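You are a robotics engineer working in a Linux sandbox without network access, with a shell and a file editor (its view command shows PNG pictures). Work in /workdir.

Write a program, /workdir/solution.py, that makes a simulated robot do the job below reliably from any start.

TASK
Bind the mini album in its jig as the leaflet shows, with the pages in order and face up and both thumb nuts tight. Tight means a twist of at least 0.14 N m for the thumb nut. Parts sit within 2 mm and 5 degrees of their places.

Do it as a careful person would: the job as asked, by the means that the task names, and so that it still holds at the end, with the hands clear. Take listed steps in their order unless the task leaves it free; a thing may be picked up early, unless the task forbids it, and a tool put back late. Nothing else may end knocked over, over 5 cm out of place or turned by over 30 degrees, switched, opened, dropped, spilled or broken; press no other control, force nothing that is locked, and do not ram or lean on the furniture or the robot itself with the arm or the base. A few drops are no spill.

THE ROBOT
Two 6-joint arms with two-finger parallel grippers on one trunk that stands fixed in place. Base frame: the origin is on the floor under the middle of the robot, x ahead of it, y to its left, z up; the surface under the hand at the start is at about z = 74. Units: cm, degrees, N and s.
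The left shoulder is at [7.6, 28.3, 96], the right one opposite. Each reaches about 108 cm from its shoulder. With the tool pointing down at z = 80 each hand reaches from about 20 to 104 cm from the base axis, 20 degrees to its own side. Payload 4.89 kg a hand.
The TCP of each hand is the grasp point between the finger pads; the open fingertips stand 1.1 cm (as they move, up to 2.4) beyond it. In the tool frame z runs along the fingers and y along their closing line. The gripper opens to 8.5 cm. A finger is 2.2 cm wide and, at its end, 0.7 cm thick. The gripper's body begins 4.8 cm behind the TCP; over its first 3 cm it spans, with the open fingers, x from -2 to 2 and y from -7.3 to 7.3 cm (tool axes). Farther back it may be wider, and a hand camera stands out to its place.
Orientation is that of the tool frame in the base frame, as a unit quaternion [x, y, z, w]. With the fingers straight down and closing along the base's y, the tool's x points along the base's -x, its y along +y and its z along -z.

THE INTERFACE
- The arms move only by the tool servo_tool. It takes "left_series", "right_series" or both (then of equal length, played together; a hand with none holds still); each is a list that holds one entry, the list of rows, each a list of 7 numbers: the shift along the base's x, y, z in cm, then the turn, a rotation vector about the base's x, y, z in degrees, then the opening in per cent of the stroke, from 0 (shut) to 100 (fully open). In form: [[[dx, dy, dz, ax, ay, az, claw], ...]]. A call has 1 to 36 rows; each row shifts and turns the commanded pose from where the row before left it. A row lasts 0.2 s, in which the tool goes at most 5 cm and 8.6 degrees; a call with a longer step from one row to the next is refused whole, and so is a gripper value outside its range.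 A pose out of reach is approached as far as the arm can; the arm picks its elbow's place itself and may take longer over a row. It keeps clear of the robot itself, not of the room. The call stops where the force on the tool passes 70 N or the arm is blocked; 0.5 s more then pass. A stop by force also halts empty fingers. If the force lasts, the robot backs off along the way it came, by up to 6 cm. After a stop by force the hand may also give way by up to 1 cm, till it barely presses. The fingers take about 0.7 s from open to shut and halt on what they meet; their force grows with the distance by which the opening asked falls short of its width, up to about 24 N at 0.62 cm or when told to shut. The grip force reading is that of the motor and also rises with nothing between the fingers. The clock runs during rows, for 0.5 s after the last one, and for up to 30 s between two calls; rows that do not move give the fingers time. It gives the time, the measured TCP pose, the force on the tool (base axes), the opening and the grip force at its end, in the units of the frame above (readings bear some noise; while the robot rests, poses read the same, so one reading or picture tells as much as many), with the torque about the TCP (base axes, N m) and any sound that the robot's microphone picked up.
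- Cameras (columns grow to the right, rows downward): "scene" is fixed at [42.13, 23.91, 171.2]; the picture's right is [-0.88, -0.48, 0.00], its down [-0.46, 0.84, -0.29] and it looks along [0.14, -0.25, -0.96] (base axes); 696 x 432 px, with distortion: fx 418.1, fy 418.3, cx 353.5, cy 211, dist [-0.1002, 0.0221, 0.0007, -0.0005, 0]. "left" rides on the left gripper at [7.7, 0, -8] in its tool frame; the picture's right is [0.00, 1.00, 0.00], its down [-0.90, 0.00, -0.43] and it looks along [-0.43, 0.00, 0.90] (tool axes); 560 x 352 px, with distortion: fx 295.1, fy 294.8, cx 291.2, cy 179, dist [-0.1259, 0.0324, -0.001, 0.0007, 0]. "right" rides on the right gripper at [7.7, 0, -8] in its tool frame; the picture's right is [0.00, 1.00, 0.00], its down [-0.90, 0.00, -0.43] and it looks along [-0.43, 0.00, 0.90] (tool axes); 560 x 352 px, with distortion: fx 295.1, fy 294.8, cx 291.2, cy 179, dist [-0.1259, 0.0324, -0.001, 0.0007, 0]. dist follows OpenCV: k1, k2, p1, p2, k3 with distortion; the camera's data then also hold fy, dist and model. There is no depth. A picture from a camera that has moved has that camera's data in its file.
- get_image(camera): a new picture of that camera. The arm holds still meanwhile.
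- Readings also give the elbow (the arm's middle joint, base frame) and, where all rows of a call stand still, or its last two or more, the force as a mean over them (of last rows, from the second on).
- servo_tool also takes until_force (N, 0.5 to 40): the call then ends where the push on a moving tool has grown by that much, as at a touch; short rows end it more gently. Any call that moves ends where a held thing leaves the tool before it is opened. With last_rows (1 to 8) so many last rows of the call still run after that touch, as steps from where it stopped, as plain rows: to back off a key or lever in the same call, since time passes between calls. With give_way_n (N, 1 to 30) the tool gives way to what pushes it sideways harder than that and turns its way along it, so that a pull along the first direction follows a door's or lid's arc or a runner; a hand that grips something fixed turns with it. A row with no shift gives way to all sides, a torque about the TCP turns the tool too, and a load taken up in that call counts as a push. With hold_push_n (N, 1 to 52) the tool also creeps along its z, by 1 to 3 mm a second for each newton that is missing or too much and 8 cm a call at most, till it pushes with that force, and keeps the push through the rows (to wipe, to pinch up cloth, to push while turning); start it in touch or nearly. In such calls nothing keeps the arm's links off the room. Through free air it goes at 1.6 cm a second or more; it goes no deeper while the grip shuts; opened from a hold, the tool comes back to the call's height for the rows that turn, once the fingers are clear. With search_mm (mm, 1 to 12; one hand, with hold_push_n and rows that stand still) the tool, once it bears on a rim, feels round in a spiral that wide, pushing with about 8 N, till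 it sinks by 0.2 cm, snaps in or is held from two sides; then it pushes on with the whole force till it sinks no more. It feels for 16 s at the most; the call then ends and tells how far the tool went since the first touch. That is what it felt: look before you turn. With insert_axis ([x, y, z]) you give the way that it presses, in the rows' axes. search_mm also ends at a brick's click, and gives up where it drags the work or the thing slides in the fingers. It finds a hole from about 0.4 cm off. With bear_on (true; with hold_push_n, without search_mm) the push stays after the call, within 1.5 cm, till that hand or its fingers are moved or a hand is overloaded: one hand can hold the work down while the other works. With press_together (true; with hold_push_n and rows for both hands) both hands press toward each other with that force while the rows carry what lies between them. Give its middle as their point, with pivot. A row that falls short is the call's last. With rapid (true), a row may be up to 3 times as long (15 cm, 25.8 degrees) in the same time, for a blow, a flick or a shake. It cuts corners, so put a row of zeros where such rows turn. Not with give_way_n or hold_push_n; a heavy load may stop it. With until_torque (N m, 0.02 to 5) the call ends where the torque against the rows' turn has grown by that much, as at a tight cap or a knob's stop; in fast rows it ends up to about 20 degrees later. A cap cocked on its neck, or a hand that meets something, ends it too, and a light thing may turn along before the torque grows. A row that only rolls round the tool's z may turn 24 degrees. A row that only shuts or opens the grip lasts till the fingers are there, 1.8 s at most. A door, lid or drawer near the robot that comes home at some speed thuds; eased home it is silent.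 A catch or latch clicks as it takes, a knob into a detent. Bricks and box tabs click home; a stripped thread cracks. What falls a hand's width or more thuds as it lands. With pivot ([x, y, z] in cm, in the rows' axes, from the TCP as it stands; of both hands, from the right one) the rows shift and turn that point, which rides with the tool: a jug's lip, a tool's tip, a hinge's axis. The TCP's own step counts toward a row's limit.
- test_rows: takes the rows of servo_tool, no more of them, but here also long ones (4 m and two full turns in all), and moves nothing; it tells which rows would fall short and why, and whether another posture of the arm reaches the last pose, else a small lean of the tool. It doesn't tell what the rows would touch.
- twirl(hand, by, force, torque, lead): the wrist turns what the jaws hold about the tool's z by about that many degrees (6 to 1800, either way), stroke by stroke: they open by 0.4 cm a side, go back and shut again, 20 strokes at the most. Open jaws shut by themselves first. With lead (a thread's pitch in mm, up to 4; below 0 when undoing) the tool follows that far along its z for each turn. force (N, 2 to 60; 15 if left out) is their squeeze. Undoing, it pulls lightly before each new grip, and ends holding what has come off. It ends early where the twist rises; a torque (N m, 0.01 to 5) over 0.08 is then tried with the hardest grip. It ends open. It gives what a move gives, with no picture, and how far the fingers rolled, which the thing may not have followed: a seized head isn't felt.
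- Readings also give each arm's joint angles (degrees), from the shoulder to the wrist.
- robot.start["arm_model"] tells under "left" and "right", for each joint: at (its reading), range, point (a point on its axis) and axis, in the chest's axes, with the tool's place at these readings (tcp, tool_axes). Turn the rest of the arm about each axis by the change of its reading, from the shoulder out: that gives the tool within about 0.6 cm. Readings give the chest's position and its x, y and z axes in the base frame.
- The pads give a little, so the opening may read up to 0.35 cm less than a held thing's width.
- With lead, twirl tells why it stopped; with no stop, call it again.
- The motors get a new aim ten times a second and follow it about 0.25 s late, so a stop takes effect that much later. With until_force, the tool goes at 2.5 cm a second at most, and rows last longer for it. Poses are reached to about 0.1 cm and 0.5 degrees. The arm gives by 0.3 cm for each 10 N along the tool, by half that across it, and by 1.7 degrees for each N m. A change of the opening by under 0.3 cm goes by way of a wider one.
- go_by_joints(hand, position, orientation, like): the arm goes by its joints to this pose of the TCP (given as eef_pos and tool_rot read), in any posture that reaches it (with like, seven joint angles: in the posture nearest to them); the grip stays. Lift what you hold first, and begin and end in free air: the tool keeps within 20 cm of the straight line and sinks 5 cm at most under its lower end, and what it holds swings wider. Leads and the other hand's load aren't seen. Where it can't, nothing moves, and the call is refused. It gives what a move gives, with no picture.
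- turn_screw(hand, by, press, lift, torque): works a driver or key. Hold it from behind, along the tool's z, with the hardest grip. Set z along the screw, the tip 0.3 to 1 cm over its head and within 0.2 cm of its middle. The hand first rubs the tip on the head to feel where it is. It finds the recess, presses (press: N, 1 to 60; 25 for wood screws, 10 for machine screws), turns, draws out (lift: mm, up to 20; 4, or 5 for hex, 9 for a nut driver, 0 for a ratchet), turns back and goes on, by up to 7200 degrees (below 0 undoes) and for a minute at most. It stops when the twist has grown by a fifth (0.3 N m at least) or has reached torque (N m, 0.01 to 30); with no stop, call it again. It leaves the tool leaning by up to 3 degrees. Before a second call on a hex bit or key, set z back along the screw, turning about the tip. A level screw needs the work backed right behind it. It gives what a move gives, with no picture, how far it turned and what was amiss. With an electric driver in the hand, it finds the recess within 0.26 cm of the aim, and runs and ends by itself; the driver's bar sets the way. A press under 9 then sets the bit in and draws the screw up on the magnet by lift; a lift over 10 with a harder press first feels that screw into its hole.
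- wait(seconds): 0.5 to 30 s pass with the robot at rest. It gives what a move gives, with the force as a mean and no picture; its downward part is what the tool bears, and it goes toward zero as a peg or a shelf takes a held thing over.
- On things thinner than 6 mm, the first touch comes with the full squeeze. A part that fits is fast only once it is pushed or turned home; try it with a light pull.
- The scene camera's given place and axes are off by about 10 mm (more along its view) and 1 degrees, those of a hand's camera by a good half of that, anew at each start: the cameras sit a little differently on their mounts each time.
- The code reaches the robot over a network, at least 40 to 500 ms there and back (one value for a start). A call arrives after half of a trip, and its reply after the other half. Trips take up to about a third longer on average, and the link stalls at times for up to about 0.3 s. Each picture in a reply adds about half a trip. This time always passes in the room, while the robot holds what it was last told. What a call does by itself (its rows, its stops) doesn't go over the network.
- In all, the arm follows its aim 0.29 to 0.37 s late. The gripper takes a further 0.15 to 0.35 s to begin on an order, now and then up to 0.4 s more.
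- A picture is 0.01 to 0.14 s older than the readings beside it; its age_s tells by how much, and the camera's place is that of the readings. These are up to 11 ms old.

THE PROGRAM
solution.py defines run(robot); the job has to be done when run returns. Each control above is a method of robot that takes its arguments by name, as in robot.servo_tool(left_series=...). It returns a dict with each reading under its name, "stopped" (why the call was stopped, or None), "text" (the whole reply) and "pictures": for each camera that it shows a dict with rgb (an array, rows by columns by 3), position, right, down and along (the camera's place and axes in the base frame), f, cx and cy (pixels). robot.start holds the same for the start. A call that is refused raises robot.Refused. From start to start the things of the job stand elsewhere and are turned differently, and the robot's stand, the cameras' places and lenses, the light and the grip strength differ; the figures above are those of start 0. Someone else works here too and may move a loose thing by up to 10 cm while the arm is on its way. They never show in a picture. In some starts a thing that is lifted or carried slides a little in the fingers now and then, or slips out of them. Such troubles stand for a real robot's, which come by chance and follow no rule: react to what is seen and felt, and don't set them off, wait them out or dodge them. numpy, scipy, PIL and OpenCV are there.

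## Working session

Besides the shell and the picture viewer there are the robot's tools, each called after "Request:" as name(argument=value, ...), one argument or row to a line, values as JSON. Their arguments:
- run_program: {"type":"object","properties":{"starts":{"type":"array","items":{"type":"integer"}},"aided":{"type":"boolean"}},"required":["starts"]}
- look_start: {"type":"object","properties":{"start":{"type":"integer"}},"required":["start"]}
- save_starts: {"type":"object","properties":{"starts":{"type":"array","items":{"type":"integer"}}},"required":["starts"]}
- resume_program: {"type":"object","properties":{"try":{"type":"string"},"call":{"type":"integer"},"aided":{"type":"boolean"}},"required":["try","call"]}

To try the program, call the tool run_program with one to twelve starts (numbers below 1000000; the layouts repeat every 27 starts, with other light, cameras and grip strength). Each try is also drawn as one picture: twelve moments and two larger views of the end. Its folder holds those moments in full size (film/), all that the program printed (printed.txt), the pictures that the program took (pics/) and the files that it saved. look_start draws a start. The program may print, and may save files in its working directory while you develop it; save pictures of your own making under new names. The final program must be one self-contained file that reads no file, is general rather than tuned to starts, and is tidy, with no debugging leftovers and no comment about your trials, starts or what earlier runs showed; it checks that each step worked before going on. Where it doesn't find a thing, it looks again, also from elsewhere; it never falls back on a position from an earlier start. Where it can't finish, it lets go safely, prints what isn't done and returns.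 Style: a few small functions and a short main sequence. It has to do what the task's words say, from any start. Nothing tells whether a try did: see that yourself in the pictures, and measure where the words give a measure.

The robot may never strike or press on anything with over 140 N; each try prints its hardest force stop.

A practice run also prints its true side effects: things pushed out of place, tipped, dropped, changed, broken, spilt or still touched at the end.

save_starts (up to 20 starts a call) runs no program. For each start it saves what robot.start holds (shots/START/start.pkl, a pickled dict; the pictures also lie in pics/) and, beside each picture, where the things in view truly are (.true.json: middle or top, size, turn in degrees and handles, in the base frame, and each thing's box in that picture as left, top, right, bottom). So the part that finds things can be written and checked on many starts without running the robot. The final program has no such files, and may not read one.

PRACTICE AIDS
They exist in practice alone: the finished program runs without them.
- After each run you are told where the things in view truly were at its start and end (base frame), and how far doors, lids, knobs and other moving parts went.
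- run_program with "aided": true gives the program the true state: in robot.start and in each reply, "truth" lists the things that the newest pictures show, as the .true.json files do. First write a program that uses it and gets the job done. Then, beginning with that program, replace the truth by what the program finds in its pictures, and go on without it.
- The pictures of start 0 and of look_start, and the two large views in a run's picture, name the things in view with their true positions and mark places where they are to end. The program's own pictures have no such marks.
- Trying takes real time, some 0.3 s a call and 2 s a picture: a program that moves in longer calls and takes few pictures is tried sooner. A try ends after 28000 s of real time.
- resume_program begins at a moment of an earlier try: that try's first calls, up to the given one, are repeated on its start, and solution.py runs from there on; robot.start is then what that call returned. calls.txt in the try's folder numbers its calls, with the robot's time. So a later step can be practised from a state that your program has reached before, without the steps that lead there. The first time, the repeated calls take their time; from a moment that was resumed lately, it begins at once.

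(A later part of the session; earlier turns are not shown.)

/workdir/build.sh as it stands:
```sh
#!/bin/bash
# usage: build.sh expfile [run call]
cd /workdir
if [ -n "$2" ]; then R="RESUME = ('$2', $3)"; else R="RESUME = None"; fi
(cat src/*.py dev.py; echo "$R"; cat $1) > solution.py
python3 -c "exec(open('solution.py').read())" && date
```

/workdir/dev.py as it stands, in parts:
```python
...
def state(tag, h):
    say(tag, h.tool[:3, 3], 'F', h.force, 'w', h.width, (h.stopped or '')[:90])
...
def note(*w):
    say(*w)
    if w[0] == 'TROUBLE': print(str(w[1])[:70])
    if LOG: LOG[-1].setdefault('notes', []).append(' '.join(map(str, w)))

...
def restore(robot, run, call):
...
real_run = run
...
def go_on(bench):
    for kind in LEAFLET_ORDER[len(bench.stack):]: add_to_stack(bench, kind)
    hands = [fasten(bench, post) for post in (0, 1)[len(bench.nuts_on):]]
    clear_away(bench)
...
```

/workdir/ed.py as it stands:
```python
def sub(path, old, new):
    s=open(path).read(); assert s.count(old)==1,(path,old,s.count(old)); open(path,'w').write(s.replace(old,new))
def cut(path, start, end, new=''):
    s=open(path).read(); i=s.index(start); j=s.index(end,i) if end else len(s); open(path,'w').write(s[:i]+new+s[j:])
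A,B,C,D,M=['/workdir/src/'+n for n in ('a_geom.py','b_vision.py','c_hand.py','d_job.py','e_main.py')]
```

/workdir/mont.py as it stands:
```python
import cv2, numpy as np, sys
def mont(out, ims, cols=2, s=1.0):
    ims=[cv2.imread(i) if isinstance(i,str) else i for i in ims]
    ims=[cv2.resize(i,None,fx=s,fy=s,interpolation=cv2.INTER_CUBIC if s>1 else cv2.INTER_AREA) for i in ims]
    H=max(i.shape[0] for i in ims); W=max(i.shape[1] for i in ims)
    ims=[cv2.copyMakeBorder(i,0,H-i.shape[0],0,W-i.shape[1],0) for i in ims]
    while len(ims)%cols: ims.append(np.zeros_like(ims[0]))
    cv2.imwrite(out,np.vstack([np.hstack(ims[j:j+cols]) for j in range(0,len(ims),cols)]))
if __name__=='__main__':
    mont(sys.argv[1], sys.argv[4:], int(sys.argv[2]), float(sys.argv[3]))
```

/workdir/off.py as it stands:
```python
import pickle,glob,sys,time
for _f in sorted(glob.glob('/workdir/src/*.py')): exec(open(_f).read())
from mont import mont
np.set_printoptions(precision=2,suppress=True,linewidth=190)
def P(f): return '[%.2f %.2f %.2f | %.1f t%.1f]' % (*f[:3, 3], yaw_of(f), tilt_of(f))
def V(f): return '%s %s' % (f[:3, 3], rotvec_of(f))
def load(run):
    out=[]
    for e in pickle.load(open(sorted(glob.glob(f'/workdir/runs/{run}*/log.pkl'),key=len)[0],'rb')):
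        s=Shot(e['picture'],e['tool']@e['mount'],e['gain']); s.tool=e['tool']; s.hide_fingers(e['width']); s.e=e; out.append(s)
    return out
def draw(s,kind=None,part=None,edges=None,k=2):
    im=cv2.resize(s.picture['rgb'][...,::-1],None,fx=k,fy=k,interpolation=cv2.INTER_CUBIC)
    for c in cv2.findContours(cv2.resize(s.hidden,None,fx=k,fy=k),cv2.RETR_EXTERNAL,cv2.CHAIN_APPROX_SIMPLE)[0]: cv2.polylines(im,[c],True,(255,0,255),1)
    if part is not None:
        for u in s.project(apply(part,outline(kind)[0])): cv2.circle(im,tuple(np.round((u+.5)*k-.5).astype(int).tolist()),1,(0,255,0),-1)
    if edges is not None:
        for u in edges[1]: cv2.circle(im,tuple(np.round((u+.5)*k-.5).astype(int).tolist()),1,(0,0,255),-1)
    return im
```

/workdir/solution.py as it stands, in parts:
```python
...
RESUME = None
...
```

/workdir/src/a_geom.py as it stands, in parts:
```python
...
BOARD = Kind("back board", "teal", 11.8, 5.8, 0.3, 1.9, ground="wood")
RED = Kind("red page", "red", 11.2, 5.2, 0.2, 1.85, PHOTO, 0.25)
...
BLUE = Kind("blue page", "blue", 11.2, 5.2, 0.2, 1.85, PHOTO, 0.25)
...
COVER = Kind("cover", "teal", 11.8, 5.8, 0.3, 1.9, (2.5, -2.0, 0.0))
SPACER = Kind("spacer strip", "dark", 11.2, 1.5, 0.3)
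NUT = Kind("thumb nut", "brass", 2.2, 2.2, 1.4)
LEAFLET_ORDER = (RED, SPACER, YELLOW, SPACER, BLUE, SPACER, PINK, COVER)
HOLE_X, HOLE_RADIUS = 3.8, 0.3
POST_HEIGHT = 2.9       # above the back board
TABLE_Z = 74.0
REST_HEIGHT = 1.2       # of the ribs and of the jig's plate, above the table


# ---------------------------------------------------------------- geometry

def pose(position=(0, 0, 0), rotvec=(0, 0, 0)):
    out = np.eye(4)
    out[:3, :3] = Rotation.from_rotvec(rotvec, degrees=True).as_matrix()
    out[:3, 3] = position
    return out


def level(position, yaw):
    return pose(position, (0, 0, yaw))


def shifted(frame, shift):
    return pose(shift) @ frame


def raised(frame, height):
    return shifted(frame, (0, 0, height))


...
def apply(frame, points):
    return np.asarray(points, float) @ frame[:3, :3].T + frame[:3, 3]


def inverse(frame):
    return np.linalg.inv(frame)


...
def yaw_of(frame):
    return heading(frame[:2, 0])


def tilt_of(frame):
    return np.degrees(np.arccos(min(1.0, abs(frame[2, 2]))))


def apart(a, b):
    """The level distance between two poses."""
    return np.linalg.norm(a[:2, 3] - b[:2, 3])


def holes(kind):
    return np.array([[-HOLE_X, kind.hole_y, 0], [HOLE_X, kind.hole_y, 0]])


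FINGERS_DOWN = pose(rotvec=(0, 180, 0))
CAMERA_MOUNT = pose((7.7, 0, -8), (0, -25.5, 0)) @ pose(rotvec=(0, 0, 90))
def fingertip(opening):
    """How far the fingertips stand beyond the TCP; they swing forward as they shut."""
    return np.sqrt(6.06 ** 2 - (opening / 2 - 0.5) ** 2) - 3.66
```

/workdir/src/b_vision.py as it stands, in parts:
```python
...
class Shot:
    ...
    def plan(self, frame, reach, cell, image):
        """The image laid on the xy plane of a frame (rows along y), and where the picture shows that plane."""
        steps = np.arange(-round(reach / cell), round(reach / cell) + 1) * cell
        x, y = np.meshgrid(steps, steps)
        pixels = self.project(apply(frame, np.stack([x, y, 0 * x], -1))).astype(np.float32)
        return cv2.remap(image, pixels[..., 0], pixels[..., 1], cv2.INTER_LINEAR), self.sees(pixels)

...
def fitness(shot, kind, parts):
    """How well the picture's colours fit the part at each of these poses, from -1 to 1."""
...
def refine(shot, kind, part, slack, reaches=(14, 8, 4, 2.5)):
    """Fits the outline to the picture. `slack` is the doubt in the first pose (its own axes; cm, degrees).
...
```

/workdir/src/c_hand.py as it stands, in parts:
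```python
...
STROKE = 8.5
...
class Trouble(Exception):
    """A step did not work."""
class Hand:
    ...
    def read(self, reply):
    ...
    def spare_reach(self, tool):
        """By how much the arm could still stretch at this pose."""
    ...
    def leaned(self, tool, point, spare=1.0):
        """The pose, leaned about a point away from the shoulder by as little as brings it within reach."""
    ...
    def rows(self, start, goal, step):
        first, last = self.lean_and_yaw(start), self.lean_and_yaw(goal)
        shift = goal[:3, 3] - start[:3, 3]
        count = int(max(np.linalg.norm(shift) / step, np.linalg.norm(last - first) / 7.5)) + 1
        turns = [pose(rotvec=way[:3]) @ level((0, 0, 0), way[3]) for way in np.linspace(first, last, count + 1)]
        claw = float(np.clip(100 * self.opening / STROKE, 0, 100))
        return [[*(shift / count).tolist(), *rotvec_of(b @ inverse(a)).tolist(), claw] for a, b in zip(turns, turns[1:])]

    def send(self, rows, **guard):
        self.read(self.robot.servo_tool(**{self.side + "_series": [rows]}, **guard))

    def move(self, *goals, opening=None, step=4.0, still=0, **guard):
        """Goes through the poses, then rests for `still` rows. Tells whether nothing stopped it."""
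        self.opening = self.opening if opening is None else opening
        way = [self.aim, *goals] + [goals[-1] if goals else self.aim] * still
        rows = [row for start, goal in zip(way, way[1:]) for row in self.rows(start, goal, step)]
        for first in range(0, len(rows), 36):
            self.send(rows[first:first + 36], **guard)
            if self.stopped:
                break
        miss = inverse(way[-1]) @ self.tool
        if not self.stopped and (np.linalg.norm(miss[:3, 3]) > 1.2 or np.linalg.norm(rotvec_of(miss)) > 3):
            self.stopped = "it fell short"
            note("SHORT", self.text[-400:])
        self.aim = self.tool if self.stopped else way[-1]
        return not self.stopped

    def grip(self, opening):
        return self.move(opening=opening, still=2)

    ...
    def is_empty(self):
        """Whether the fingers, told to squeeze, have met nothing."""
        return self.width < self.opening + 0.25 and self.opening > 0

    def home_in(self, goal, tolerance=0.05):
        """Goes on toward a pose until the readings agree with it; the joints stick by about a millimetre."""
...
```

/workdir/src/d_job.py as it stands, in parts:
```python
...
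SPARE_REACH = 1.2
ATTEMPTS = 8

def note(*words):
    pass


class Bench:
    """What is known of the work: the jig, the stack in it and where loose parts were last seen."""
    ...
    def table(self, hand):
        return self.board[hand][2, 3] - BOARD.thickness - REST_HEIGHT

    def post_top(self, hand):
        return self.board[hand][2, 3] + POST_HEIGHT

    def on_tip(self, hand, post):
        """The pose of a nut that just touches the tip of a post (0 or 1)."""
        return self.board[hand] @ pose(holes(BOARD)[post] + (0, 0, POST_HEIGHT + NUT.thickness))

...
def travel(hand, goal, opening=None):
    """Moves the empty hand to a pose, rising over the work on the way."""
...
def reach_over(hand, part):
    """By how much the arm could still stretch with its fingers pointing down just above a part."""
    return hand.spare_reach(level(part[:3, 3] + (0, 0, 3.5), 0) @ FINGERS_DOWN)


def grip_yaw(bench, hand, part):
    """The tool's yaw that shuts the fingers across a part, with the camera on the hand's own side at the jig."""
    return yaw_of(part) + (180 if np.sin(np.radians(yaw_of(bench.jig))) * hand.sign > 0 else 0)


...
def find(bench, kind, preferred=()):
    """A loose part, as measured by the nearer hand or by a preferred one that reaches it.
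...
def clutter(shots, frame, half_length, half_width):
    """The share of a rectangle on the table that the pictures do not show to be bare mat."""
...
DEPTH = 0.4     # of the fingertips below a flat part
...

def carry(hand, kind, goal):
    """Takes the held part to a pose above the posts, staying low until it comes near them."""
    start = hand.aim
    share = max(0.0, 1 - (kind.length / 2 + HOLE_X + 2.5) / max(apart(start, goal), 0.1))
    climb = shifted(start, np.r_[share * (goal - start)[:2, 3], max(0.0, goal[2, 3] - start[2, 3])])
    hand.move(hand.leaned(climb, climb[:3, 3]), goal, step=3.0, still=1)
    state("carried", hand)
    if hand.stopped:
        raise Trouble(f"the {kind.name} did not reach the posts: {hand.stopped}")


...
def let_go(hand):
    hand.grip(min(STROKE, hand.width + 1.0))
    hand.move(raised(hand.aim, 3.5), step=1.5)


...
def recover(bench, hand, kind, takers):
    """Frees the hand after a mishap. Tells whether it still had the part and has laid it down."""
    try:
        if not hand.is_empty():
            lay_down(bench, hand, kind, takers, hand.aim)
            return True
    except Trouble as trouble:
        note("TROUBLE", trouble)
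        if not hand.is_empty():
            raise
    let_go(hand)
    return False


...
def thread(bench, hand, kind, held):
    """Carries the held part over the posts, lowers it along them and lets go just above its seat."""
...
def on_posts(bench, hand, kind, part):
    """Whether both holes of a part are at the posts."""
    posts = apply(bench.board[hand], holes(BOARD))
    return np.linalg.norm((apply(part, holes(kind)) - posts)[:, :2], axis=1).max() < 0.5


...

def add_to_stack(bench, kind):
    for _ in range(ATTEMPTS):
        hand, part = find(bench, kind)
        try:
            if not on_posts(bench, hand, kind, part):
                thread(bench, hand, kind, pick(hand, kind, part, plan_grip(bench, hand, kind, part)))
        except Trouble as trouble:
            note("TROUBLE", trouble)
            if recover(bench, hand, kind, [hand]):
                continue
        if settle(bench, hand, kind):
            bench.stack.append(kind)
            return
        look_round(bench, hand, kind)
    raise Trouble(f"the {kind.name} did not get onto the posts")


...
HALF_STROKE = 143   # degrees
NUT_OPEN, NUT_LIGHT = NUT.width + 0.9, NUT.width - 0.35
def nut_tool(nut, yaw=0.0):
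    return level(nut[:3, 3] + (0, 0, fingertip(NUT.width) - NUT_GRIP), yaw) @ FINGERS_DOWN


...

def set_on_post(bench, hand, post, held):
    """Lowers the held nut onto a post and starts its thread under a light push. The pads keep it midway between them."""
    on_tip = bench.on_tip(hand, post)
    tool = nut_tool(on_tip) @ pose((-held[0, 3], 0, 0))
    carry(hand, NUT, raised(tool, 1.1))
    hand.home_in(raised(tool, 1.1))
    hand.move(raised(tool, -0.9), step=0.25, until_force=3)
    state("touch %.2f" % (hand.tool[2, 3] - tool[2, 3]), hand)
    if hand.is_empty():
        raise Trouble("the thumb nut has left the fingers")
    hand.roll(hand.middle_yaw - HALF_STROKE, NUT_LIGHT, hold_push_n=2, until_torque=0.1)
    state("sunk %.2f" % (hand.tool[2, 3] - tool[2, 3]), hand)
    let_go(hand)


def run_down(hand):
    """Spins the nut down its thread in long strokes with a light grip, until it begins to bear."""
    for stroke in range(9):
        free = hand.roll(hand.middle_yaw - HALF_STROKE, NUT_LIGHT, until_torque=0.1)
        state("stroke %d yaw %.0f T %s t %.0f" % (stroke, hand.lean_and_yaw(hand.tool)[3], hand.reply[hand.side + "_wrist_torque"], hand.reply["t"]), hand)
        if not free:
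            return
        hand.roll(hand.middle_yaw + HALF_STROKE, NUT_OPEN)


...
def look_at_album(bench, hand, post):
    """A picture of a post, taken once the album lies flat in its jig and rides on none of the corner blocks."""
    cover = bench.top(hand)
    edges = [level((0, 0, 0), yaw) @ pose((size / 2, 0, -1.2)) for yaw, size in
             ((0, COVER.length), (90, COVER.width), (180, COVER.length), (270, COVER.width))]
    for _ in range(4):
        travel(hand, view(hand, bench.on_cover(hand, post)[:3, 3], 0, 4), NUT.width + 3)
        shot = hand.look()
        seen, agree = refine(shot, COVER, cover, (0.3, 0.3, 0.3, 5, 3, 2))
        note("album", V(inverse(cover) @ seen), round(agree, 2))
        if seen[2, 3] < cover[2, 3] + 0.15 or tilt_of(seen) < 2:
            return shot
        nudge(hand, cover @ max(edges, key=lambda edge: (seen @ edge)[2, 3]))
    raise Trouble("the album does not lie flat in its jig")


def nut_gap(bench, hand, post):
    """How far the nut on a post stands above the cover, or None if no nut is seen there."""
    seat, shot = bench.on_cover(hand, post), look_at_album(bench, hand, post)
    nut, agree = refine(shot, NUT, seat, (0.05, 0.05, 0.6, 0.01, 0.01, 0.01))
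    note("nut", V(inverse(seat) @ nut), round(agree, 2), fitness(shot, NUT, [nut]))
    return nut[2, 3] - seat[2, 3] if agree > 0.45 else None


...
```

```bash
cd /workdir; cat > t3.py <<'E'
exec(open('off.py').read())
ims=[]
for run,held in (('029_start9',pose((-0.05,0,1.23),(0,180,0))),('029_start6',pose((-0.11,-0.03,1.41),(-20.63,-168.64,1.53))),('029_start1',pose((-0.42,0.02,1.62),(-30.58,-157.28,5.53)))):
    S=load(run)
    for s in S[-3:]:
        for dx,dz in ((0,0),(0.3,0),(0,0.3),(-0.3,0.3)):
            h=shifted(held,(dx,0,dz))
            nut,agree=refine(s,NUT,s.tool@h,(0.5,0.5,0.5,8,8,0.01))
            l=inverse(s.tool)@nut
            print(run,(dx,dz),l[:3,3],'tilt %.1f'%tilt_of(l),round(agree,2),end=' | ' if dz==0 or dx==0 else '\n')
        ims.append(draw(s,NUT,nut,k=2)[250:650,380:780])
cv2.imwrite('my/held_nut.png',np.vstack([np.hstack(ims[i:i+3]) for i in (0,3,6)]))
E
python3 t3.py | cut -c1-250
```

```text
029_start9 (0, 0) [-0.09 -0.07  1.29] tilt 6.4 0.87 | 029_start9 (0.3, 0) [-0.02 -0.07  1.22] tilt 6.8 0.87 | 029_start9 (0, 0.3) [-0.18 -0.06  1.4 ] tilt 5.8 0.81 | 029_start9 (-0.3, 0.3) [-0.26 -0.05  1.5 ] tilt 5.2 0.76
029_start9 (0, 0) [-0.16 -0.05  1.4 ] tilt 4.2 0.56 | 029_start9 (0.3, 0) [-0.   -0.02  1.22] tilt 5.4 0.73 | 029_start9 (0, 0.3) [-0.21 -0.02  1.46] tilt 3.9 0.69 | 029_start9 (-0.3, 0.3) [-0.37 -0.04  1.66] tilt 2.6 0.65
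029_start9 (0, 0) [-0.13 -0.05  1.37] tilt 5.1 0.62 | 029_start9 (0.3, 0) [-0.06 -0.09  1.28] tilt 6.1 0.62 | 029_start9 (0, 0.3) [-0.15 -0.02  1.39] tilt 4.2 0.69 | 029_start9 (-0.3, 0.3) [-0.25 -0.02  1.52] tilt 3.6 0.71
029_start6 (0, 0) [-0.2  -0.11  1.61] tilt 12.8 0.71 | 029_start6 (0.3, 0) [-0.1  -0.03  1.55] tilt 10.3 0.75 | 029_start6 (0, 0.3) [-0.3  -0.05  1.78] tilt 9.0 0.76 | 029_start6 (-0.3, 0.3) [-0.52 -0.15  1.97] tilt 11.3 0.58
029_start6 (0, 0) [-0.26 -0.13  1.53] tilt 18.6 0.65 | 029_start6 (0.3, 0) [0.09 0.01 1.31] tilt 11.7 0.62 | 029_start6 (0, 0.3) [ 0.02 -0.17  1.57] tilt 8.1 0.53 | 029_start6 (-0.3, 0.3) [-0.54  0.02  1.86] tilt 15.2 0.65
029_start6 (0, 0) [-0.28 -0.1   1.55] tilt 18.4 0.76 | 029_start6 (0.3, 0) [ 0.14 -0.19  1.44] tilt 5.8 0.53 | 029_start6 (0, 0.3) [-0.15 -0.08  1.63] tilt 8.8 0.65 | 029_start6 (-0.3, 0.3) [-0.47  0.07  1.76] tilt 16.8 0.61
029_start1 (0, 0) [-0.58  0.01  1.86] tilt 19.0 0.75 | 029_start1 (0.3, 0) [-0.46  0.02  1.73] tilt 19.5 0.75 | 029_start1 (0, 0.3) [-0.7   0.01  2.  ] tilt 18.4 0.83 | 029_start1 (-0.3, 0.3) [-0.83  0.01  2.15] tilt 17.8 0.84
029_start1 (0, 0) [-0.54  0.06  1.82] tilt 20.5 0.78 | 029_start1 (0.3, 0) [-0.4   0.04  1.66] tilt 20.6 0.88 | 029_start1 (0, 0.3) [-0.69  0.05  1.99] tilt 19.5 0.83 | 029_start1 (-0.3, 0.3) [-0.78  0.04  2.1 ] tilt 19.0 0.89
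029_start1 (0, 0) [-0.49  0.02  1.77] tilt 20.3 0.81 | 029_start1 (0.3, 0) [-0.38  0.04  1.64] tilt 20.9 0.81 | 029_start1 (0, 0.3) [-0.66  0.04  1.96] tilt 19.6 0.89 | 029_start1 (-0.3, 0.3) [-0.76  0.04  2.07] tilt 19.0 0.83
```

View /workdir/my/held_nut.png

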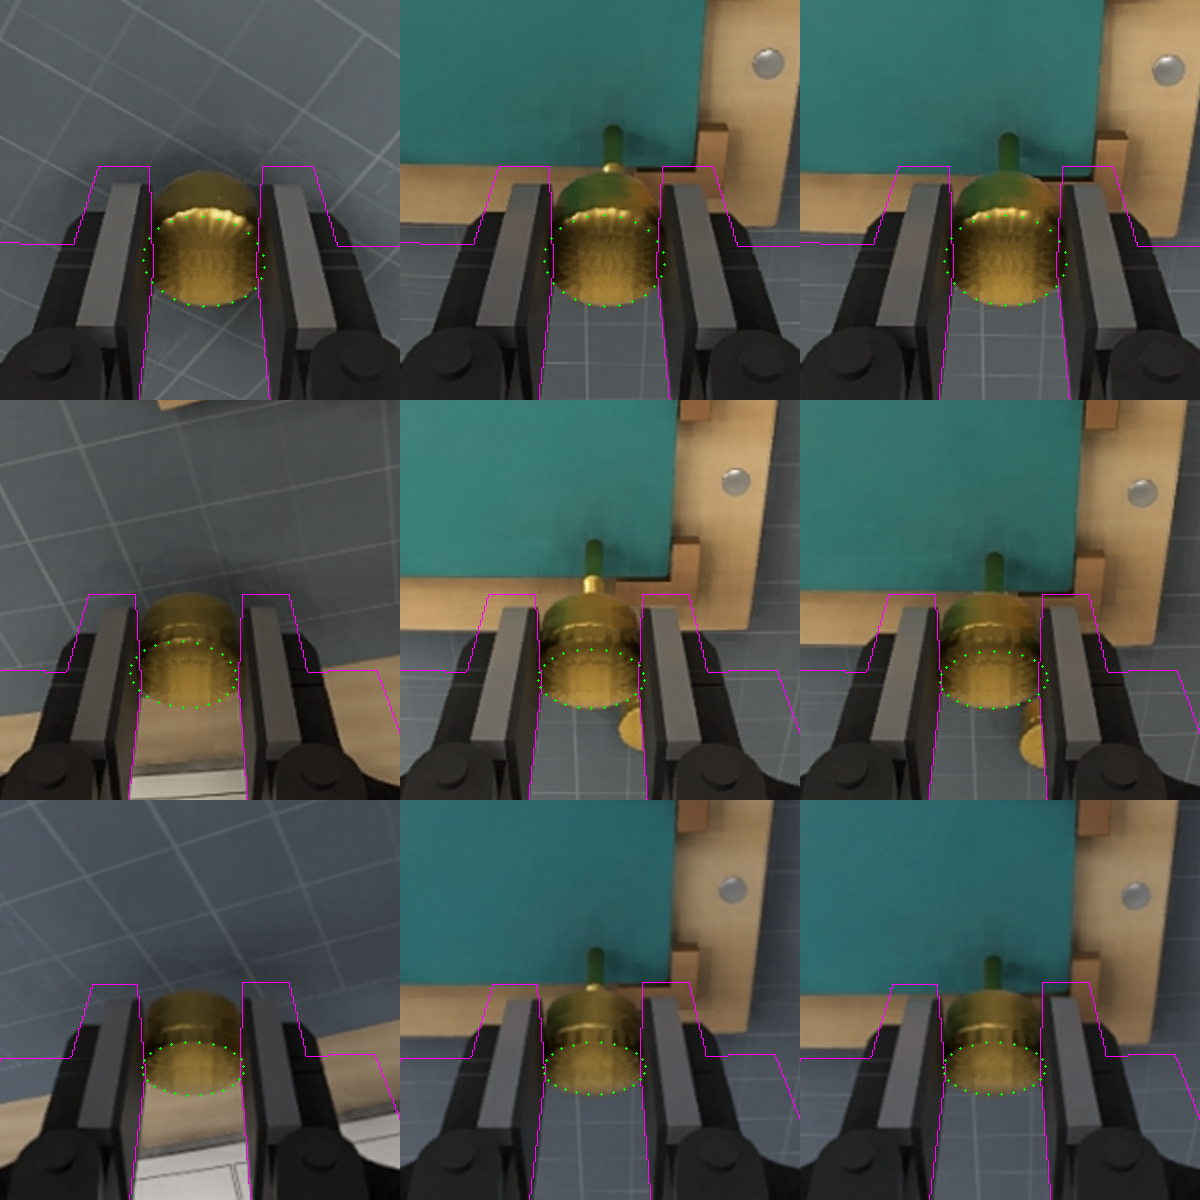

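```bash
cd /workdir; grep mount runs/029_start9/notes.txt; cat > t3.py <<'E'
exec(open('off.py').read())
S=load('029_start9')
import re
ms=[l for l in open('runs/029_start9/notes.txt') if l.startswith('mount')]
n=[float(x) for x in re.findall(r'-?\d+\.?\d*',ms[0])]
board=level(n[6:9],n[9]); mount=CAMERA_MOUNT@pose(n[:3],n[3:6])
ims=[]
for i,z in ((0,-0.3),(1,-0.3),(1,0.3),(3,0.3)):
    s=S[i]; s.camera=s.tool@mount
    im,_=s.plan(raised(board,z),10,0.03,s.picture['rgb']); im=im[::-1,:,::-1].copy()
    c=im.shape[0]//2
    for k in range(-9,10):
        for a,b in (((c+int(k/.03),0),(c+int(k/.03),2*c)),((0,c+int(k/.03)),(2*c,c+int(k/.03)))):
            o=im.copy(); cv2.line(o,a,b,(0,0,0) if k%5 else (0,0,255),1); im=cv2.addWeighted(im,.65,o,.35,0)
    ims.append(im[110:-110])
cv2.imwrite('my/jigplan.png',np.vstack([np.hstack(ims[:2]),np.hstack(ims[2:])]))
E
python3 t3.py
```

```text
mount left [ 0.15 -0.3  -0.21] [ 0.19  0.1  -0.05] [71.09 3.02 75.48 | -90.1 t0.0] 0.11
mount right [0.03 0.33 1.45] [ 0.19 -0.53 -0.27] [71.11 2.97 75.52 | -90.0 t0.0] 0.1
```

View /workdir/my/jigplan.png

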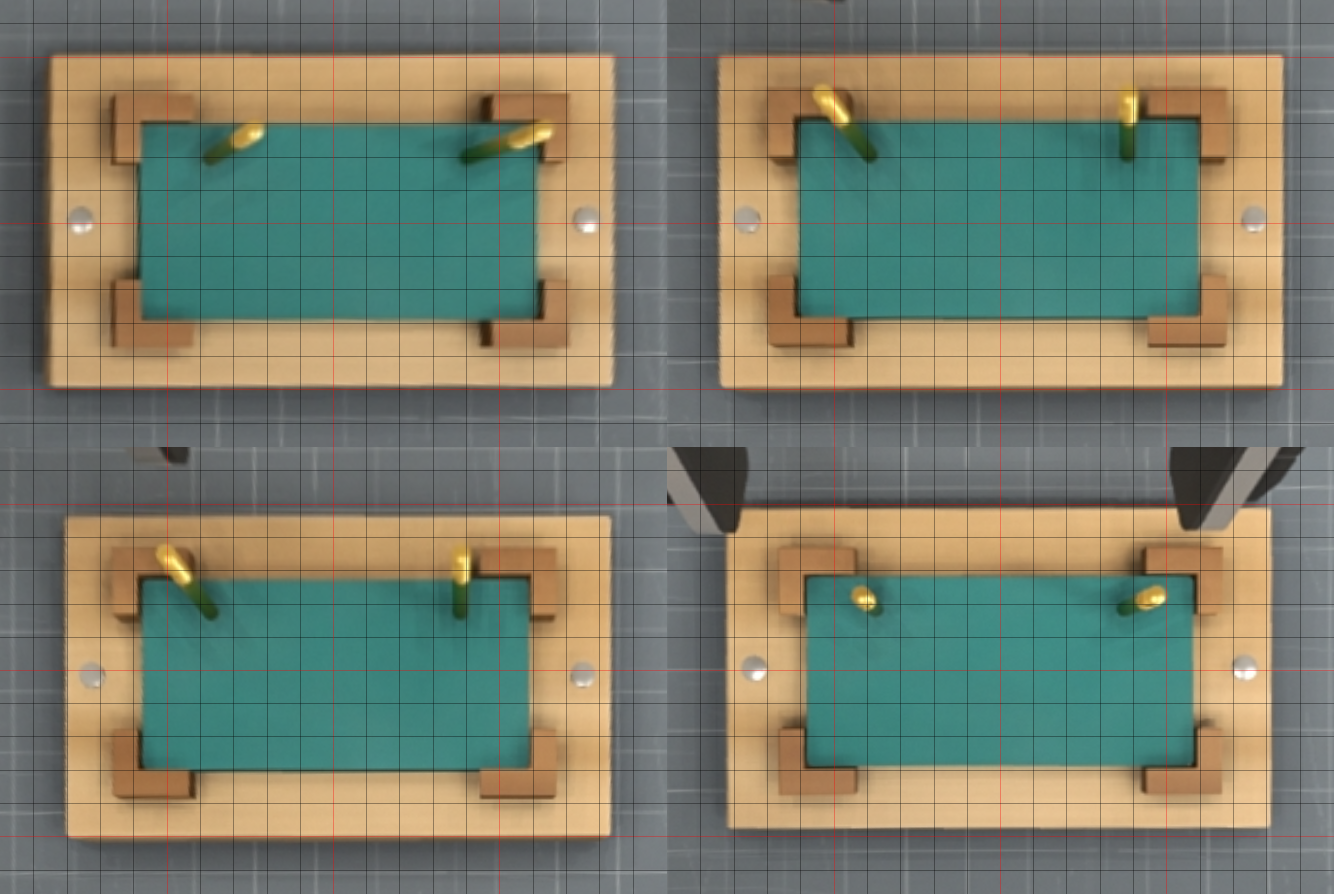

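```bash
cd /workdir; python3 - <<'E'
import glob,collections
c=collections.Counter()
for f in glob.glob('runs/02[0-2]*/notes.txt')+glob.glob('runs/028*/notes.txt'):
    cur=''
    for l in open(f):
        if l.startswith('MARK'): cur='spacer' if 'spacer' in l else 'page'
        if l.startswith('lean'): c[cur,tuple(map(int,l.split()[1:3]))]+=1
for k in sorted(c): print(k,c[k],end='; ')
E
grep -n "span_of\|lowest_fingertip\|DEPTH" src/*.py | cut -c1-150
```

```text
('page', (0, -4)) 6; ('page', (0, 0)) 152; ('page', (2, 0)) 1; ('page', (2, 2)) 2; ('page', (2, 12)) 2; ('spacer', (0, 0)) 64; ('spacer', (2, -2)) 2; ('spacer', (2, 0)) 5; ('spacer', (4, 0)) 1; ('spacer', (6, 0)) 3; ('spacer', (6, 2)) 2; ('spacer', (8, 0)) 1; ('spacer', (12, -6)) 1; ('spacer', (14, 0)) 2; ('spacer', (14, 2)) 2; ('spacer', (14, 4)) 2; ('spacer', (14, 6)) 2; ('spacer', (16, -6)) 1; ('spacer', (16, 8)) 1; ('spacer', (18, 0)) 1; src/d_job.py:297:    low = raised(attitude, TABLE_Z + 2.0 - lowest_fingertip(attitude, hand.width))
src/d_job.py:311:DEPTH = 0.4     # of the fingertips below a flat part
src/d_job.py:314:def lowest_fingertip(tool, opening):
src/d_job.py:319:def span_of(kind, part):
src/d_job.py:326:    seat, span = raised(bench.seat(hand, kind), 4.5), span_of(kind, part)
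src/d_job.py:334:        grip = shifted(grip, -pads.mean(0) * (1, 1, 0) - (0, 0, pads[:, 2].mean() + kind.thickness + DEPTH))
src/d_job.py:343:    span = span_of(kind, part)
src/d_job.py:344:    above = tool @ pose((0, 0, -kind.thickness - DEPTH - 1.0))
src/d_job.py:431:    carry(hand, kind, raised(hover, 0.7 + max(0.0, bench.post_top(hand) - lowest_fingertip(hover, kind.width))))
src/d_job.py:436:    gap = max(0.1, obstacle + 0.15 - lowest_fingertip(seated, kind.width + 0.5))
src/d_job.py:458:    home = hand.work_down(raised(tool, place[2, 3] + 0.1 - lowest_fingertip(tool, 0)))
src/d_job.py:529:    return raised(tool, 0.6 * (tips[2] - lowest_fingertip(tool, NUT.width)))
src/d_job.py:538:    pick(hand, NUT, nut, raised(tool, max(0.0, ground + 0.2 - lowest_fingertip(tool, NUT.width))))
src/e_main.py:10:                hand.move(raised(hand.aim, TABLE_Z - lowest_fingertip(hand.aim, hand.width)), step=0.5, until_force=3)
```

```bash
cd /workdir; cat > p1.py <<'E'
exec(open('/workdir/ed.py').read())
sub(A,'''REST_HEIGHT = 1.2       # of the ribs and of the jig's plate, above the table
''','''REST_HEIGHT = 1.2       # of the ribs and of the jig's plate, above the table
JIG_BOXES = (           # plate, corner blocks and posts in the back board's frame: |x| from, to, y from, to, top
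    (0, 8.5, -5.0, 5.0, -0.3), (4.3, 6.7, 1.7, 3.7, 0.2), (4.3, 6.7, -3.7, -1.7, 0.2), (3.5, 4.1, 1.6, 2.2, POST_HEIGHT))
''')
s=open(A).read()
s+='''

def fingertips(tool, opening, play=0.0):
    """Points on the ends of both fingers, and on a margin round their outer sides."""
    return apply(tool, [(x, side * (opening / 2 + y), fingertip(opening)) for side in (-1, 1)
                        for x in np.linspace(-1.1 - play, 1.1 + play, 7) for y in np.linspace(0, 0.7 + play, 4)])


def lowest_fingertip(tool, opening):
    return fingertips(tool, opening)[:, 2].min()
'''
open(A,'w').write(s)
sub(C,'''        self.aim = self.tool if self.stopped else way[-1]
''','''        self.aim = self.tool if self.stopped or "hold_push_n" in guard else way[-1]
''')
sub(D,'ATTEMPTS = 8','ATTEMPTS = 14')
sub(D,'''    def post_top(self, hand):''','''    def ground(self, hand, points):
        """The height of the table, the jig or the stack under each point."""
        boxes, top = list(JIG_BOXES), -BOARD.thickness
        for part in (BOARD, *self.stack):
            top, middle = top + part.thickness, BOARD.hole_y - part.hole_y
            boxes.append((0, part.length / 2, middle - part.width / 2, middle + part.width / 2, top))
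            if part.picture:
                boxes.append((0, *part.picture, top + part.picture_height))
        x, y, _ = np.moveaxis(apply(inverse(self.board[hand]), points), -1, 0)
        return np.max([np.where((inner <= abs(x)) & (abs(x) < outer) & (near < y) & (y < far),
                                self.board[hand][2, 3] + top, self.table(hand))
                       for inner, outer, near, far, top in boxes], 0)

    def post_top(self, hand):''')
cut(D,'DEPTH = 0.4 ','def carry(','''DEPTH = 0.4     # of the fingertips below a flat part
SWEEP = 5.0


def grip_choices(kind):
    """Grips on a flat part as (roll, pitch, place along its length), the best first."""
    choices = [(roll, pitch, along) for roll in range(-24, 25, 2) for pitch in range(-20, 21, 2) for along in range(-4, 5)
               if kind.width * abs(np.sin(np.radians(roll))) < 1.5]
    return sorted(choices, key=lambda grip: np.hypot(grip[0] * max(1.0, kind.width / 2.5), grip[1]) + 3 * abs(grip[2]))


def plan_grip(bench, hand, kind, part):
    """The tool's pose for a flat part, such that both the part and its seat are within reach.

    Gives None if the fingers cannot get at its edges where it lies."""
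    seat = raised(bench.seat(hand, kind), 4.5)
    straight = level((0, 0, 0), grip_yaw(bench, hand, part) - yaw_of(part)) @ FINGERS_DOWN
    bank = np.degrees(np.arcsin(part[2, 1]))
    for roll, pitch, along in grip_choices(kind):
        skew = kind.width / 2 * abs(np.sin(np.radians(roll)))
        depth = kind.thickness + max(DEPTH, skew + 0.1)
        tool = (level(apply(part, (along, 0, 0)), yaw_of(part)) @ pose(rotvec=(bank + roll, pitch, 0)) @ straight
                @ pose((0, 0, depth - fingertip(kind.width))))
        if min(hand.spare_reach(raised(tool, 2)), hand.spare_reach(seat @ inverse(part) @ tool)) > SPARE_REACH:
            tips = fingertips(tool, kind.width, 0.35)
            blocked = max(0.0, np.max(tips[:, 2] - bench.ground(hand, tips), where=None) if False else np.max(bench.ground(hand, tips) - tips[:, 2]) / -tool[2, 2])
            if depth - skew - blocked > 0.1:
                note("lean", roll, pitch, along, round(depth - skew - blocked, 2))
                return tool @ pose((0, 0, -max(0.0, blocked - 0.1)))
    return None


def pick(hand, kind, part, tool):
    """Comes down on a part along the fingers, grips it and lifts it clear; gives its pose in the tool's frame."""
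    above = tool @ pose((0, 0, -kind.thickness - DEPTH - 1.0))
    travel(hand, above @ pose((0, 0, -2.5)), kind.width + 1.3)
    if hand.move(above, step=0.5, until_force=3):
        hand.home_in(above, 0.15)
    state("above %s" % (hand.tool[:3, 3] - above[:3, 3]), hand)
    if not hand.move(tool, step=0.5, until_force=3):
        state("touch", hand)
        narrow = kind.width + 0.6
        hand.move(raised(hand.aim, fingertip(narrow) - fingertip(hand.opening)), opening=narrow, still=1)
        hand.move(tool, step=0.3, until_force=3)
        state("touch again", hand)
    if hand.tool[2, 3] > tool[2, 3] + kind.thickness + DEPTH:
        raise Trouble(f"the fingers do not get down to the {kind.name}")
    hand.grip(kind.width - 0.8)
    state("grip", hand)
    held = inverse(hand.tool) @ part
    hand.move(raised(hand.aim, 1.5 if kind is NUT else 1.5 + 0.12 * tilt_of(part)), step=1.0)
    if hand.is_empty() or hand.width > kind.width + 0.4:
        raise Trouble(f"the grip on the {kind.name} failed")
    return held


def way_out(bench, hand, kind, part):
    """The part's own axis along which it slides most freely toward bare mat within reach."""
    x, y = np.mgrid[-1:1:25j, -1:1:13j]
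    body = apply(part, np.stack([x * kind.length / 2, y * kind.width / 2, 0 * x - kind.thickness], -1))
    flat = level((*part[:2, 3], TABLE_Z), yaw_of(part))

    def drawback(axis):
        way = flat[:3, :3] @ axis
        hits = np.array([bench.ground(hand, body + step * way) > body[..., 2] + 0.2 for step in np.linspace(0, SWEEP, 11)])
        goal = shifted(flat, SWEEP * way)
        return (2 * np.mean(np.maximum.accumulate(np.any(hits & ~hits[0], (1, 2))))
                + clutter(bench.overviews, goal, kind.length / 2 + 1, kind.width / 2 + 1.5)
                + 0.2 * max(0.0, SPARE_REACH - reach_over(hand, goal)))

    axes = np.array([(1, 0, 0), (-1, 0, 0), (0, 1, 0), (0, -1, 0)])
    note("x ways", np.round([drawback(axis) for axis in axes], 2))
    return min(axes, key=drawback)


def sweep(bench, hand, kind, part):
    """Slides a part that cannot be gripped to a better place, by its edge or, if that is covered, by its face."""
    axis = way_out(bench, hand, kind, part)
    way = level((0, 0, 0), yaw_of(part))[:3, :3] @ axis
    for beyond in ((1.5, 1.1, 0), (-1.5, -0.75, 0)):
        place = apply(part, -axis * np.add((kind.length / 2, kind.width / 2, 0), beyond))
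        tool = level(place, grip_yaw(bench, hand, part)) @ FINGERS_DOWN @ pose((0, 0, -fingertip(0)))
        if bench.ground(hand, fingertips(tool, 0, 0.2)).max() < place[2] - 0.1:
            break
    tool = hand.leaned(tool, place)
    travel(hand, raised(tool, 4.0), 0.0)
    hand.move(raised(tool, TABLE_Z - 0.5 - place[2]), step=0.5, until_force=2.5)
    state("x down %s" % beyond[0], hand)
    hand.move(shifted(hand.aim, SWEEP * way), step=0.3, hold_push_n=5, until_force=7)
    state("x swept", hand)
    hand.move(raised(hand.aim, 3.5), step=1.5)
    bench.seen[kind].insert(0, shifted(part, SWEEP / 2 * way))


''')
sub(D,'''max(0.0, np.max(tips[:, 2] - bench.ground(hand, tips), where=None) if False else np.max(bench.ground(hand, tips) - tips[:, 2]) / -tool[2, 2])''','''max(0.0, np.max(bench.ground(hand, tips) - tips[:, 2]) / -tool[2, 2])''')
cut(D,'def add_to_stack','        except Trouble as trouble:','''def add_to_stack(bench, kind):
    tried = []
    for _ in range(ATTEMPTS):
        hand, part = find(bench, kind)
        try:
            if not on_posts(bench, hand, kind, part):
                tool = plan_grip(bench, hand, kind, part)
                if tool is None or sum(apart(part, earlier) < 0.7 for earlier in tried) > 1:
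                    sweep(bench, hand, kind, part)
                    tried.clear()
                    continue
                tried.append(part)
                thread(bench, hand, kind, pick(hand, kind, part, tool))
''')
cut(D,'def set_on_post','def run_down','''def touch_down(hand, tool):
    """Lines the hand up just above a pose, lowers it until it bears and gives the height reached."""
    above = raised(tool, 0.4)
    hand.move(raised(hand.aim, above[2, 3] - hand.aim[2, 3]), step=0.25, until_force=3)
    hand.move(above)
    hand.home_in(above)
    hand.move(raised(tool, -0.9), step=0.25, until_force=3)
    state("touch %.2f" % (hand.tool[2, 3] - tool[2, 3]), hand)
    if hand.is_empty():
        raise Trouble("the thumb nut has left the fingers")
    return hand.tool[2, 3]


def set_on_post(bench, hand, post, held):
    """Feels for the place where the held nut sinks onto a post, and starts its thread under a light push.

    The pads keep the nut midway between them, but it may have slid along them."""
    tool = nut_tool(bench.on_tip(hand, post)) @ pose((-held[0, 3], 0, 0))
    carry(hand, NUT, raised(tool, 1.1))
    places = [shifted(tool, (x, y, 0)) for x, y in ((0, 0), (0.2, 0), (-0.2, 0), (0, 0.15), (0, -0.15), (0.4, 0), (-0.4, 0))]
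    heights = []
    for place in places:
        heights.append(touch_down(hand, place))
        if heights[-1] < tool[2, 3] - 0.25:
            break
    else:
        touch_down(hand, places[np.argmin(heights)])
    hand.roll(hand.middle_yaw - HALF_STROKE, NUT_LIGHT, hold_push_n=2, until_torque=0.1)
    state("sunk %.2f" % (hand.tool[2, 3] - tool[2, 3]), hand)
    let_go(hand)


''')
sub(D,'''    note("nut", V(inverse(seat) @ nut), round(agree, 2), fitness(shot, NUT, [nut]))
    return nut[2, 3] - seat[2, 3] if agree > 0.45 else None
''','''    fits = fitness(shot, NUT, [raised(seat, height) for height in (0, 0.5, 1.0)])
    note("nut", V(inverse(seat) @ nut), round(agree, 2), fitness(shot, NUT, [nut]), fits)
    return None if fits.max() < 0.55 else nut[2, 3] - seat[2, 3] if agree > 0.45 else 0.5 * fits.argmax()
''')
sub(D,'seen[2, 3] < cover[2, 3] + 0.15','seen[2, 3] < cover[2, 3] + 0.2')
E
python3 p1.py; cat > t3.py <<'E'
exec(open('off.py').read())
import re
for r in sorted(glob.glob('runs/02[2-8]*')):
    run=r[5:]
    try: S=load(run)
    except Exception as e: continue
    ms=[l for l in open(r+'/notes.txt') if l.startswith('mount')]
    if not ms: continue
    bd={}
    for l in ms:
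        n=[float(x) for x in re.findall(r'-?\d+\.?\d*',l)]; bd[l.split()[1]]=level(n[6:9],n[9])
    out=[]
    for s in S:
        ns=[x for x in s.e.get('notes',[]) if x.startswith('nut ')]
        if ns:
            b=bd[s.e['side']]
            seat=min((b@pose(h+(0,0,2.0+1.4)) for h in holes(BOARD)),key=lambda p:apart(p,s.tool))
            n=[float(x) for x in re.findall(r'-?\d+\.?\d*',ns[0])]
            out.append('z%.2f a%.2f %s'%(n[2],n[6],fitness(s,NUT,[raised(seat,h) for h in (0,.5,1.0)])))
    if out: print(run,' | '.join(out))
E
python3 t3.py
```

```text
022_start0 z0.47 a1.00 [0.98 1.   0.82] | z-0.03 a1.00 [1.   0.85 0.62] | z0.43 a0.92 [0.95 1.   0.77] | z-0.08 a0.88 [1.   0.79 0.58]
022_start11 z0.43 a1.00 [0.89 1.   0.82] | z-0.08 a1.00 [1.   0.83 0.62] | z0.31 a0.92 [0.94 0.99 0.76] | z0.02 a1.00 [1.   0.86 0.65]
022_start14 z0.00 a0.00 [0.21 0.2  0.14] | z0.38 a0.88 [0.99 0.98 0.75] | z-0.04 a0.96 [1.   0.79 0.56]
022_start15 z0.40 a0.96 [0.98 0.99 0.76] | z-0.11 a0.96 [1.   0.8  0.59] | z0.37 a1.00 [0.91 0.99 0.77] | z0.04 a1.00 [1.   0.83 0.61]
022_start16 z0.42 a0.96 [0.96 0.99 0.78] | z-0.01 a1.00 [1.   0.87 0.65] | z0.41 a1.00 [0.89 0.99 0.75] | z-0.00 a1.00 [0.97 0.79 0.59]
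022_start18 z0.36 a0.92 [0.99 0.98 0.78] | z-0.08 a0.92 [1.   0.81 0.61] | z0.35 a0.83 [0.87 0.98 0.75] | z-0.10 a0.79 [0.99 0.77 0.59]
022_start2 z0.46 a0.67 [0.87 1.   0.84] | z0.23 a0.92 [0.99 0.93 0.71] | z-0.04 a0.96 [1.   0.86 0.62] | z0.51 a0.96 [0.91 1.   0.84] | z0.05 a1.00 [1.   0.87 0.66]
022_start3 z0.36 a0.67 [0.89 0.99 0.75] | z0.00 a0.00 [0.07 0.07 0.06] | z0.48 a0.29 [0.92 0.89 0.7 ] | z0.75 a0.25 [0.74 0.88 0.84] | z-0.16 a0.17 [0.11 0.43 0.71] | z0.00 a0.00 [0.05 0.07 0.14] | z0.28 a0.17 [0.68 0.65 0.48]
022_start5 z0.42 a0.92 [0.95 1.   0.78] | z-0.05 a0.92 [1.   0.81 0.61] | z0.47 a0.92 [0.87 1.   0.83] | z-0.06 a0.88 [1.   0.84 0.62]
022_start6 z0.29 a0.96 [1.   0.9  0.64] | z-0.02 a1.00 [1.   0.75 0.47] | z-0.11 a1.00 [1.   0.73 0.45] | z-0.05 a0.96 [1.   0.72 0.46]
022_start9 z0.37 a0.96 [0.94 1.   0.76] | z-0.06 a1.00 [1.   0.75 0.57] | z0.46 a1.00 [0.93 1.   0.77] | z-0.03 a0.88 [1.   0.81 0.6 ]
028_start1 z-0.11 a0.25 [0.57 0.46 0.25] | z-0.10 a0.17 [0.6  0.46 0.26] | z0.32 a0.54 [0.32 0.45 0.82] | z-0.06 a0.58 [0.41 0.73 0.93]
028_start20 z0.00 a0.00 [0.21 0.24 0.18] | z0.48 a1.00 [0.87 1.   0.8 ] | z-0.02 a0.96 [1.   0.82 0.61] | z0.00 a0.00 [0.22 0.23 0.16] | z0.38 a0.96 [0.9  1.   0.79] | z-0.05 a1.00 [1.   0.83 0.61]
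028_start6 z0.38 a1.00 [0.94 0.94 0.67] | z-0.07 a1.00 [1.   0.77 0.48] | z0.43 a1.00 [0.93 1.   0.76] | z-0.10 a1.00 [1.   0.79 0.57]
```

```bash
cd /workdir; cat > t4.py <<'E'
exec(open('off.py').read())
ims=[]
for run in ('022_start3','028_start1'):
    for s in load(run):
        if any(x.startswith('nut ') for x in s.e.get('notes',[])): ims.append(s.picture['rgb'][90:300,150:430,::-1])
ims+= [np.zeros_like(ims[0])]*(12-len(ims))
cv2.imwrite('my/odd_nuts.png',np.vstack([np.hstack(ims[i:i+4]) for i in (0,4,8)]))
E
python3 t4.py
```

```text
(no output)
```

View /workdir/my/odd_nuts.png

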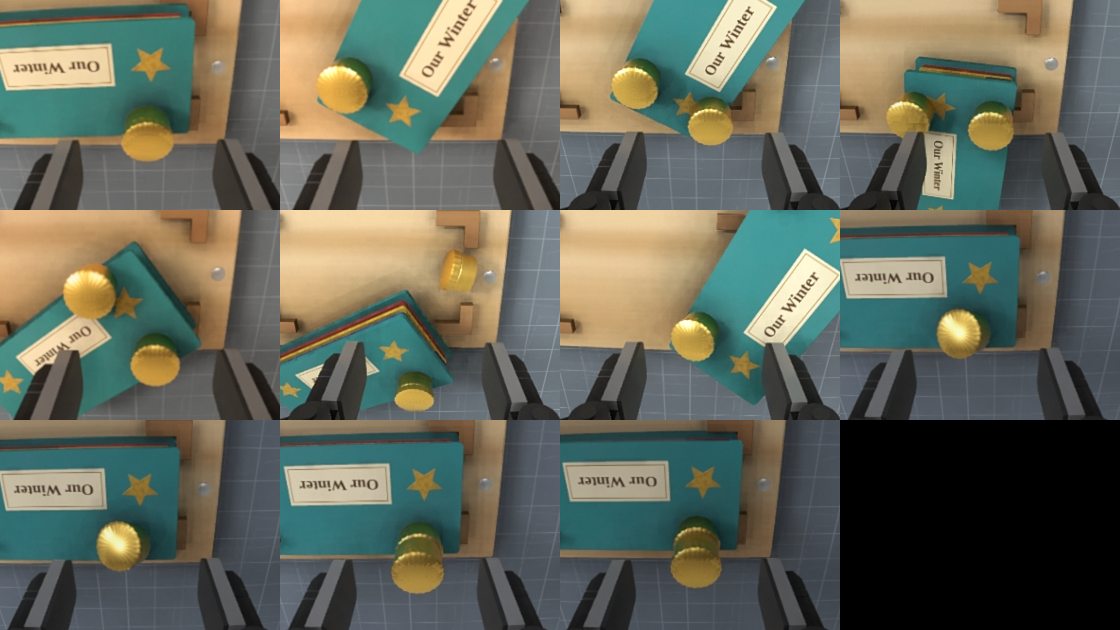

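```bash
cd /workdir; python3 - <<'E'
exec(open('/workdir/ed.py').read())
sub(D,'fits.max() < 0.55 else nut','fits.max() < 0.45 else nut')
E
cat > exp10.py <<'E'
def main(robot):
    global carry
    rng = np.random.default_rng(int(abs(robot.start['right_eef_pos'][0] * 100 + robot.start['right_force'][0] * 1000)))
    plain = carry; done = set(); holder = {}
    def dropping(hand, kind, goal):
        bench = holder['bench']; key = len(bench.stack) + len(bench.nuts_on)
        if key in done or kind is NUT or rng.random() < 0.2:
            done.add(key); return plain(hand, kind, goal)
        done.add(key)
        start = hand.aim
        share = max(0.0, 1 - (kind.length / 2 + HOLE_X + 2.5) / max(apart(start, goal), 0.1))
        climb = shifted(start, np.r_[share * (goal - start)[:2, 3], max(0.0, goal[2, 3] - start[2, 3])])
        climb = hand.leaned(climb, climb[:3, 3])
        goal = shifted(goal, (*rng.uniform(-0.3, 0.3, 2), 0))
        first, second = hand.rows(start, climb, 3.0), hand.rows(climb, goal, 1.0)
        n = min(len(second), int(rng.integers(1, len(second) + 4)))
        old = hand.opening
        hand.send((first + second[:n])[:36]); hand.aim = hand.tool
        hand.grip(min(STROKE, hand.width + 1.5)); hand.grip(old)
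        note('x DROP', kind.name, '%.0f %.0f %.0f' % tuple(hand.tool[:3, 3] - bench.jig[:3, 3]))
        raise Trouble('dropped')
    carry = dropping
    init = Bench.__init__
    def init2(self, robot): init(self, robot); holder['bench'] = self
    Bench.__init__ = init2
    if RESUME:
        holder['bench'] = restore(robot, *RESUME); go_on(holder['bench'])
    else: real_run(robot)
E
sed -i "s/    if w\[0\] == 'TROUBLE': print(str(w\[1\])\[:70\])//" dev.py
cat > t5.py <<'E'
exec(open('off.py').read())
class H(Hand):
    def __init__(s,side): s.side=side; s.sign=1 if side=='left' else -1
def note(*w): print('   ',*w)
b=Bench.__new__(Bench); b.hands=[H('right'),H('left')]; b.jig=level((76.1,3,75.5),-90); b.board={h:b.jig for h in b.hands}; b.stack=[]
S=load('029_start9'); b.overviews=[s for s in S if s.e['who']=='overview'][:4]
b.jig=level((71.1,3,75.5),-90); b.board={h:b.jig for h in b.hands}
def part(x,y,z,yaw,roll=0,pitch=0): return level((71.1+x,3+y,z),yaw)@pose(rotvec=(roll,pitch,0))
for name,kind,p,st in (('rest',RED,part(-10,-25,75.4,-90),[]),('a',RED,part(-.6,-.2,77.12,-90,33),[]),('a2',RED,part(-.8,0,76.92,-90,30),[]),('b',RED,part(-1.4,-2.5,75.89,-93),[]),
  ('c',SPACER,part(4.8,5.3,75.51,-99),[RED]),('c2',SPACER,part(4.4,0,75.5,-90),[RED]),('d',BLUE,part(-4.9,3.1,75.34,-85,22),list(LEAFLET_ORDER[:4])),('d2',BLUE,part(-7.7,3.1,74.2,-90),list(LEAFLET_ORDER[:4])),
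  ('e',SPACER,part(25,-7,74.3,-90),[RED]),('f',SPACER,part(26,27,75.5,-90),[RED]),('mat',COVER,part(-10,0,74.3,-90),[RED])):
    b.stack=st; h=max(b.hands,key=lambda h:reach_over(h,p)); t=time.time(); print(name,h.side)
    g=plan_grip(b,h,kind,p); print('   ',None if g is None else P(g),round(time.time()-t,1))
    if g is None: print('   ',way_out(b,h,kind,p))
E
python3 t5.py
```

```text
rest right
    lean 0 0 0 0.6
    [61.10 -22.00 76.82 | -90.0 t0.0] 0.0
a left
    lean -12 0 0 0.11
    [70.05 2.80 78.30 | 90.0 t21.0] 0.4
a2 left
    lean -14 0 0 0.11
    [69.97 3.00 78.06 | 90.0 t16.0] 0.5
b left
    lean 0 0 -1 0.39
    [69.75 1.50 77.42 | 87.0 t0.0] 0.0
c left
    lean 0 0 -3 0.31
    [76.37 11.26 77.49 | 81.0 t0.0] 0.1
c2 left
    None 1.4
    x ways [2.48 2.5  0.   2.2 ]
    [0 1 0]
d left
    None 1.1
    x ways [2.25 0.25 2.42 0.  ]
    [ 0 -1  0]
d2 left
    None 1.1
    x ways [0.18 0.1  2.28 0.  ]
    [ 0 -1  0]
e right
    None 0.6
    x ways [1.94 2.73 3.16 0.55]
    [ 0 -1  0]
f left
    lean 2 0 0 0.67
    [97.04 30.00 77.19 | 90.0 t2.0] 0.0
mat left
    lean 0 0 0 0.3
    [61.10 3.00 75.80 | 90.0 t0.0] 0.0
```

```bash
cd /workdir; ./build.sh exp10.py
```

```text
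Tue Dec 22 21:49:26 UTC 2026
```

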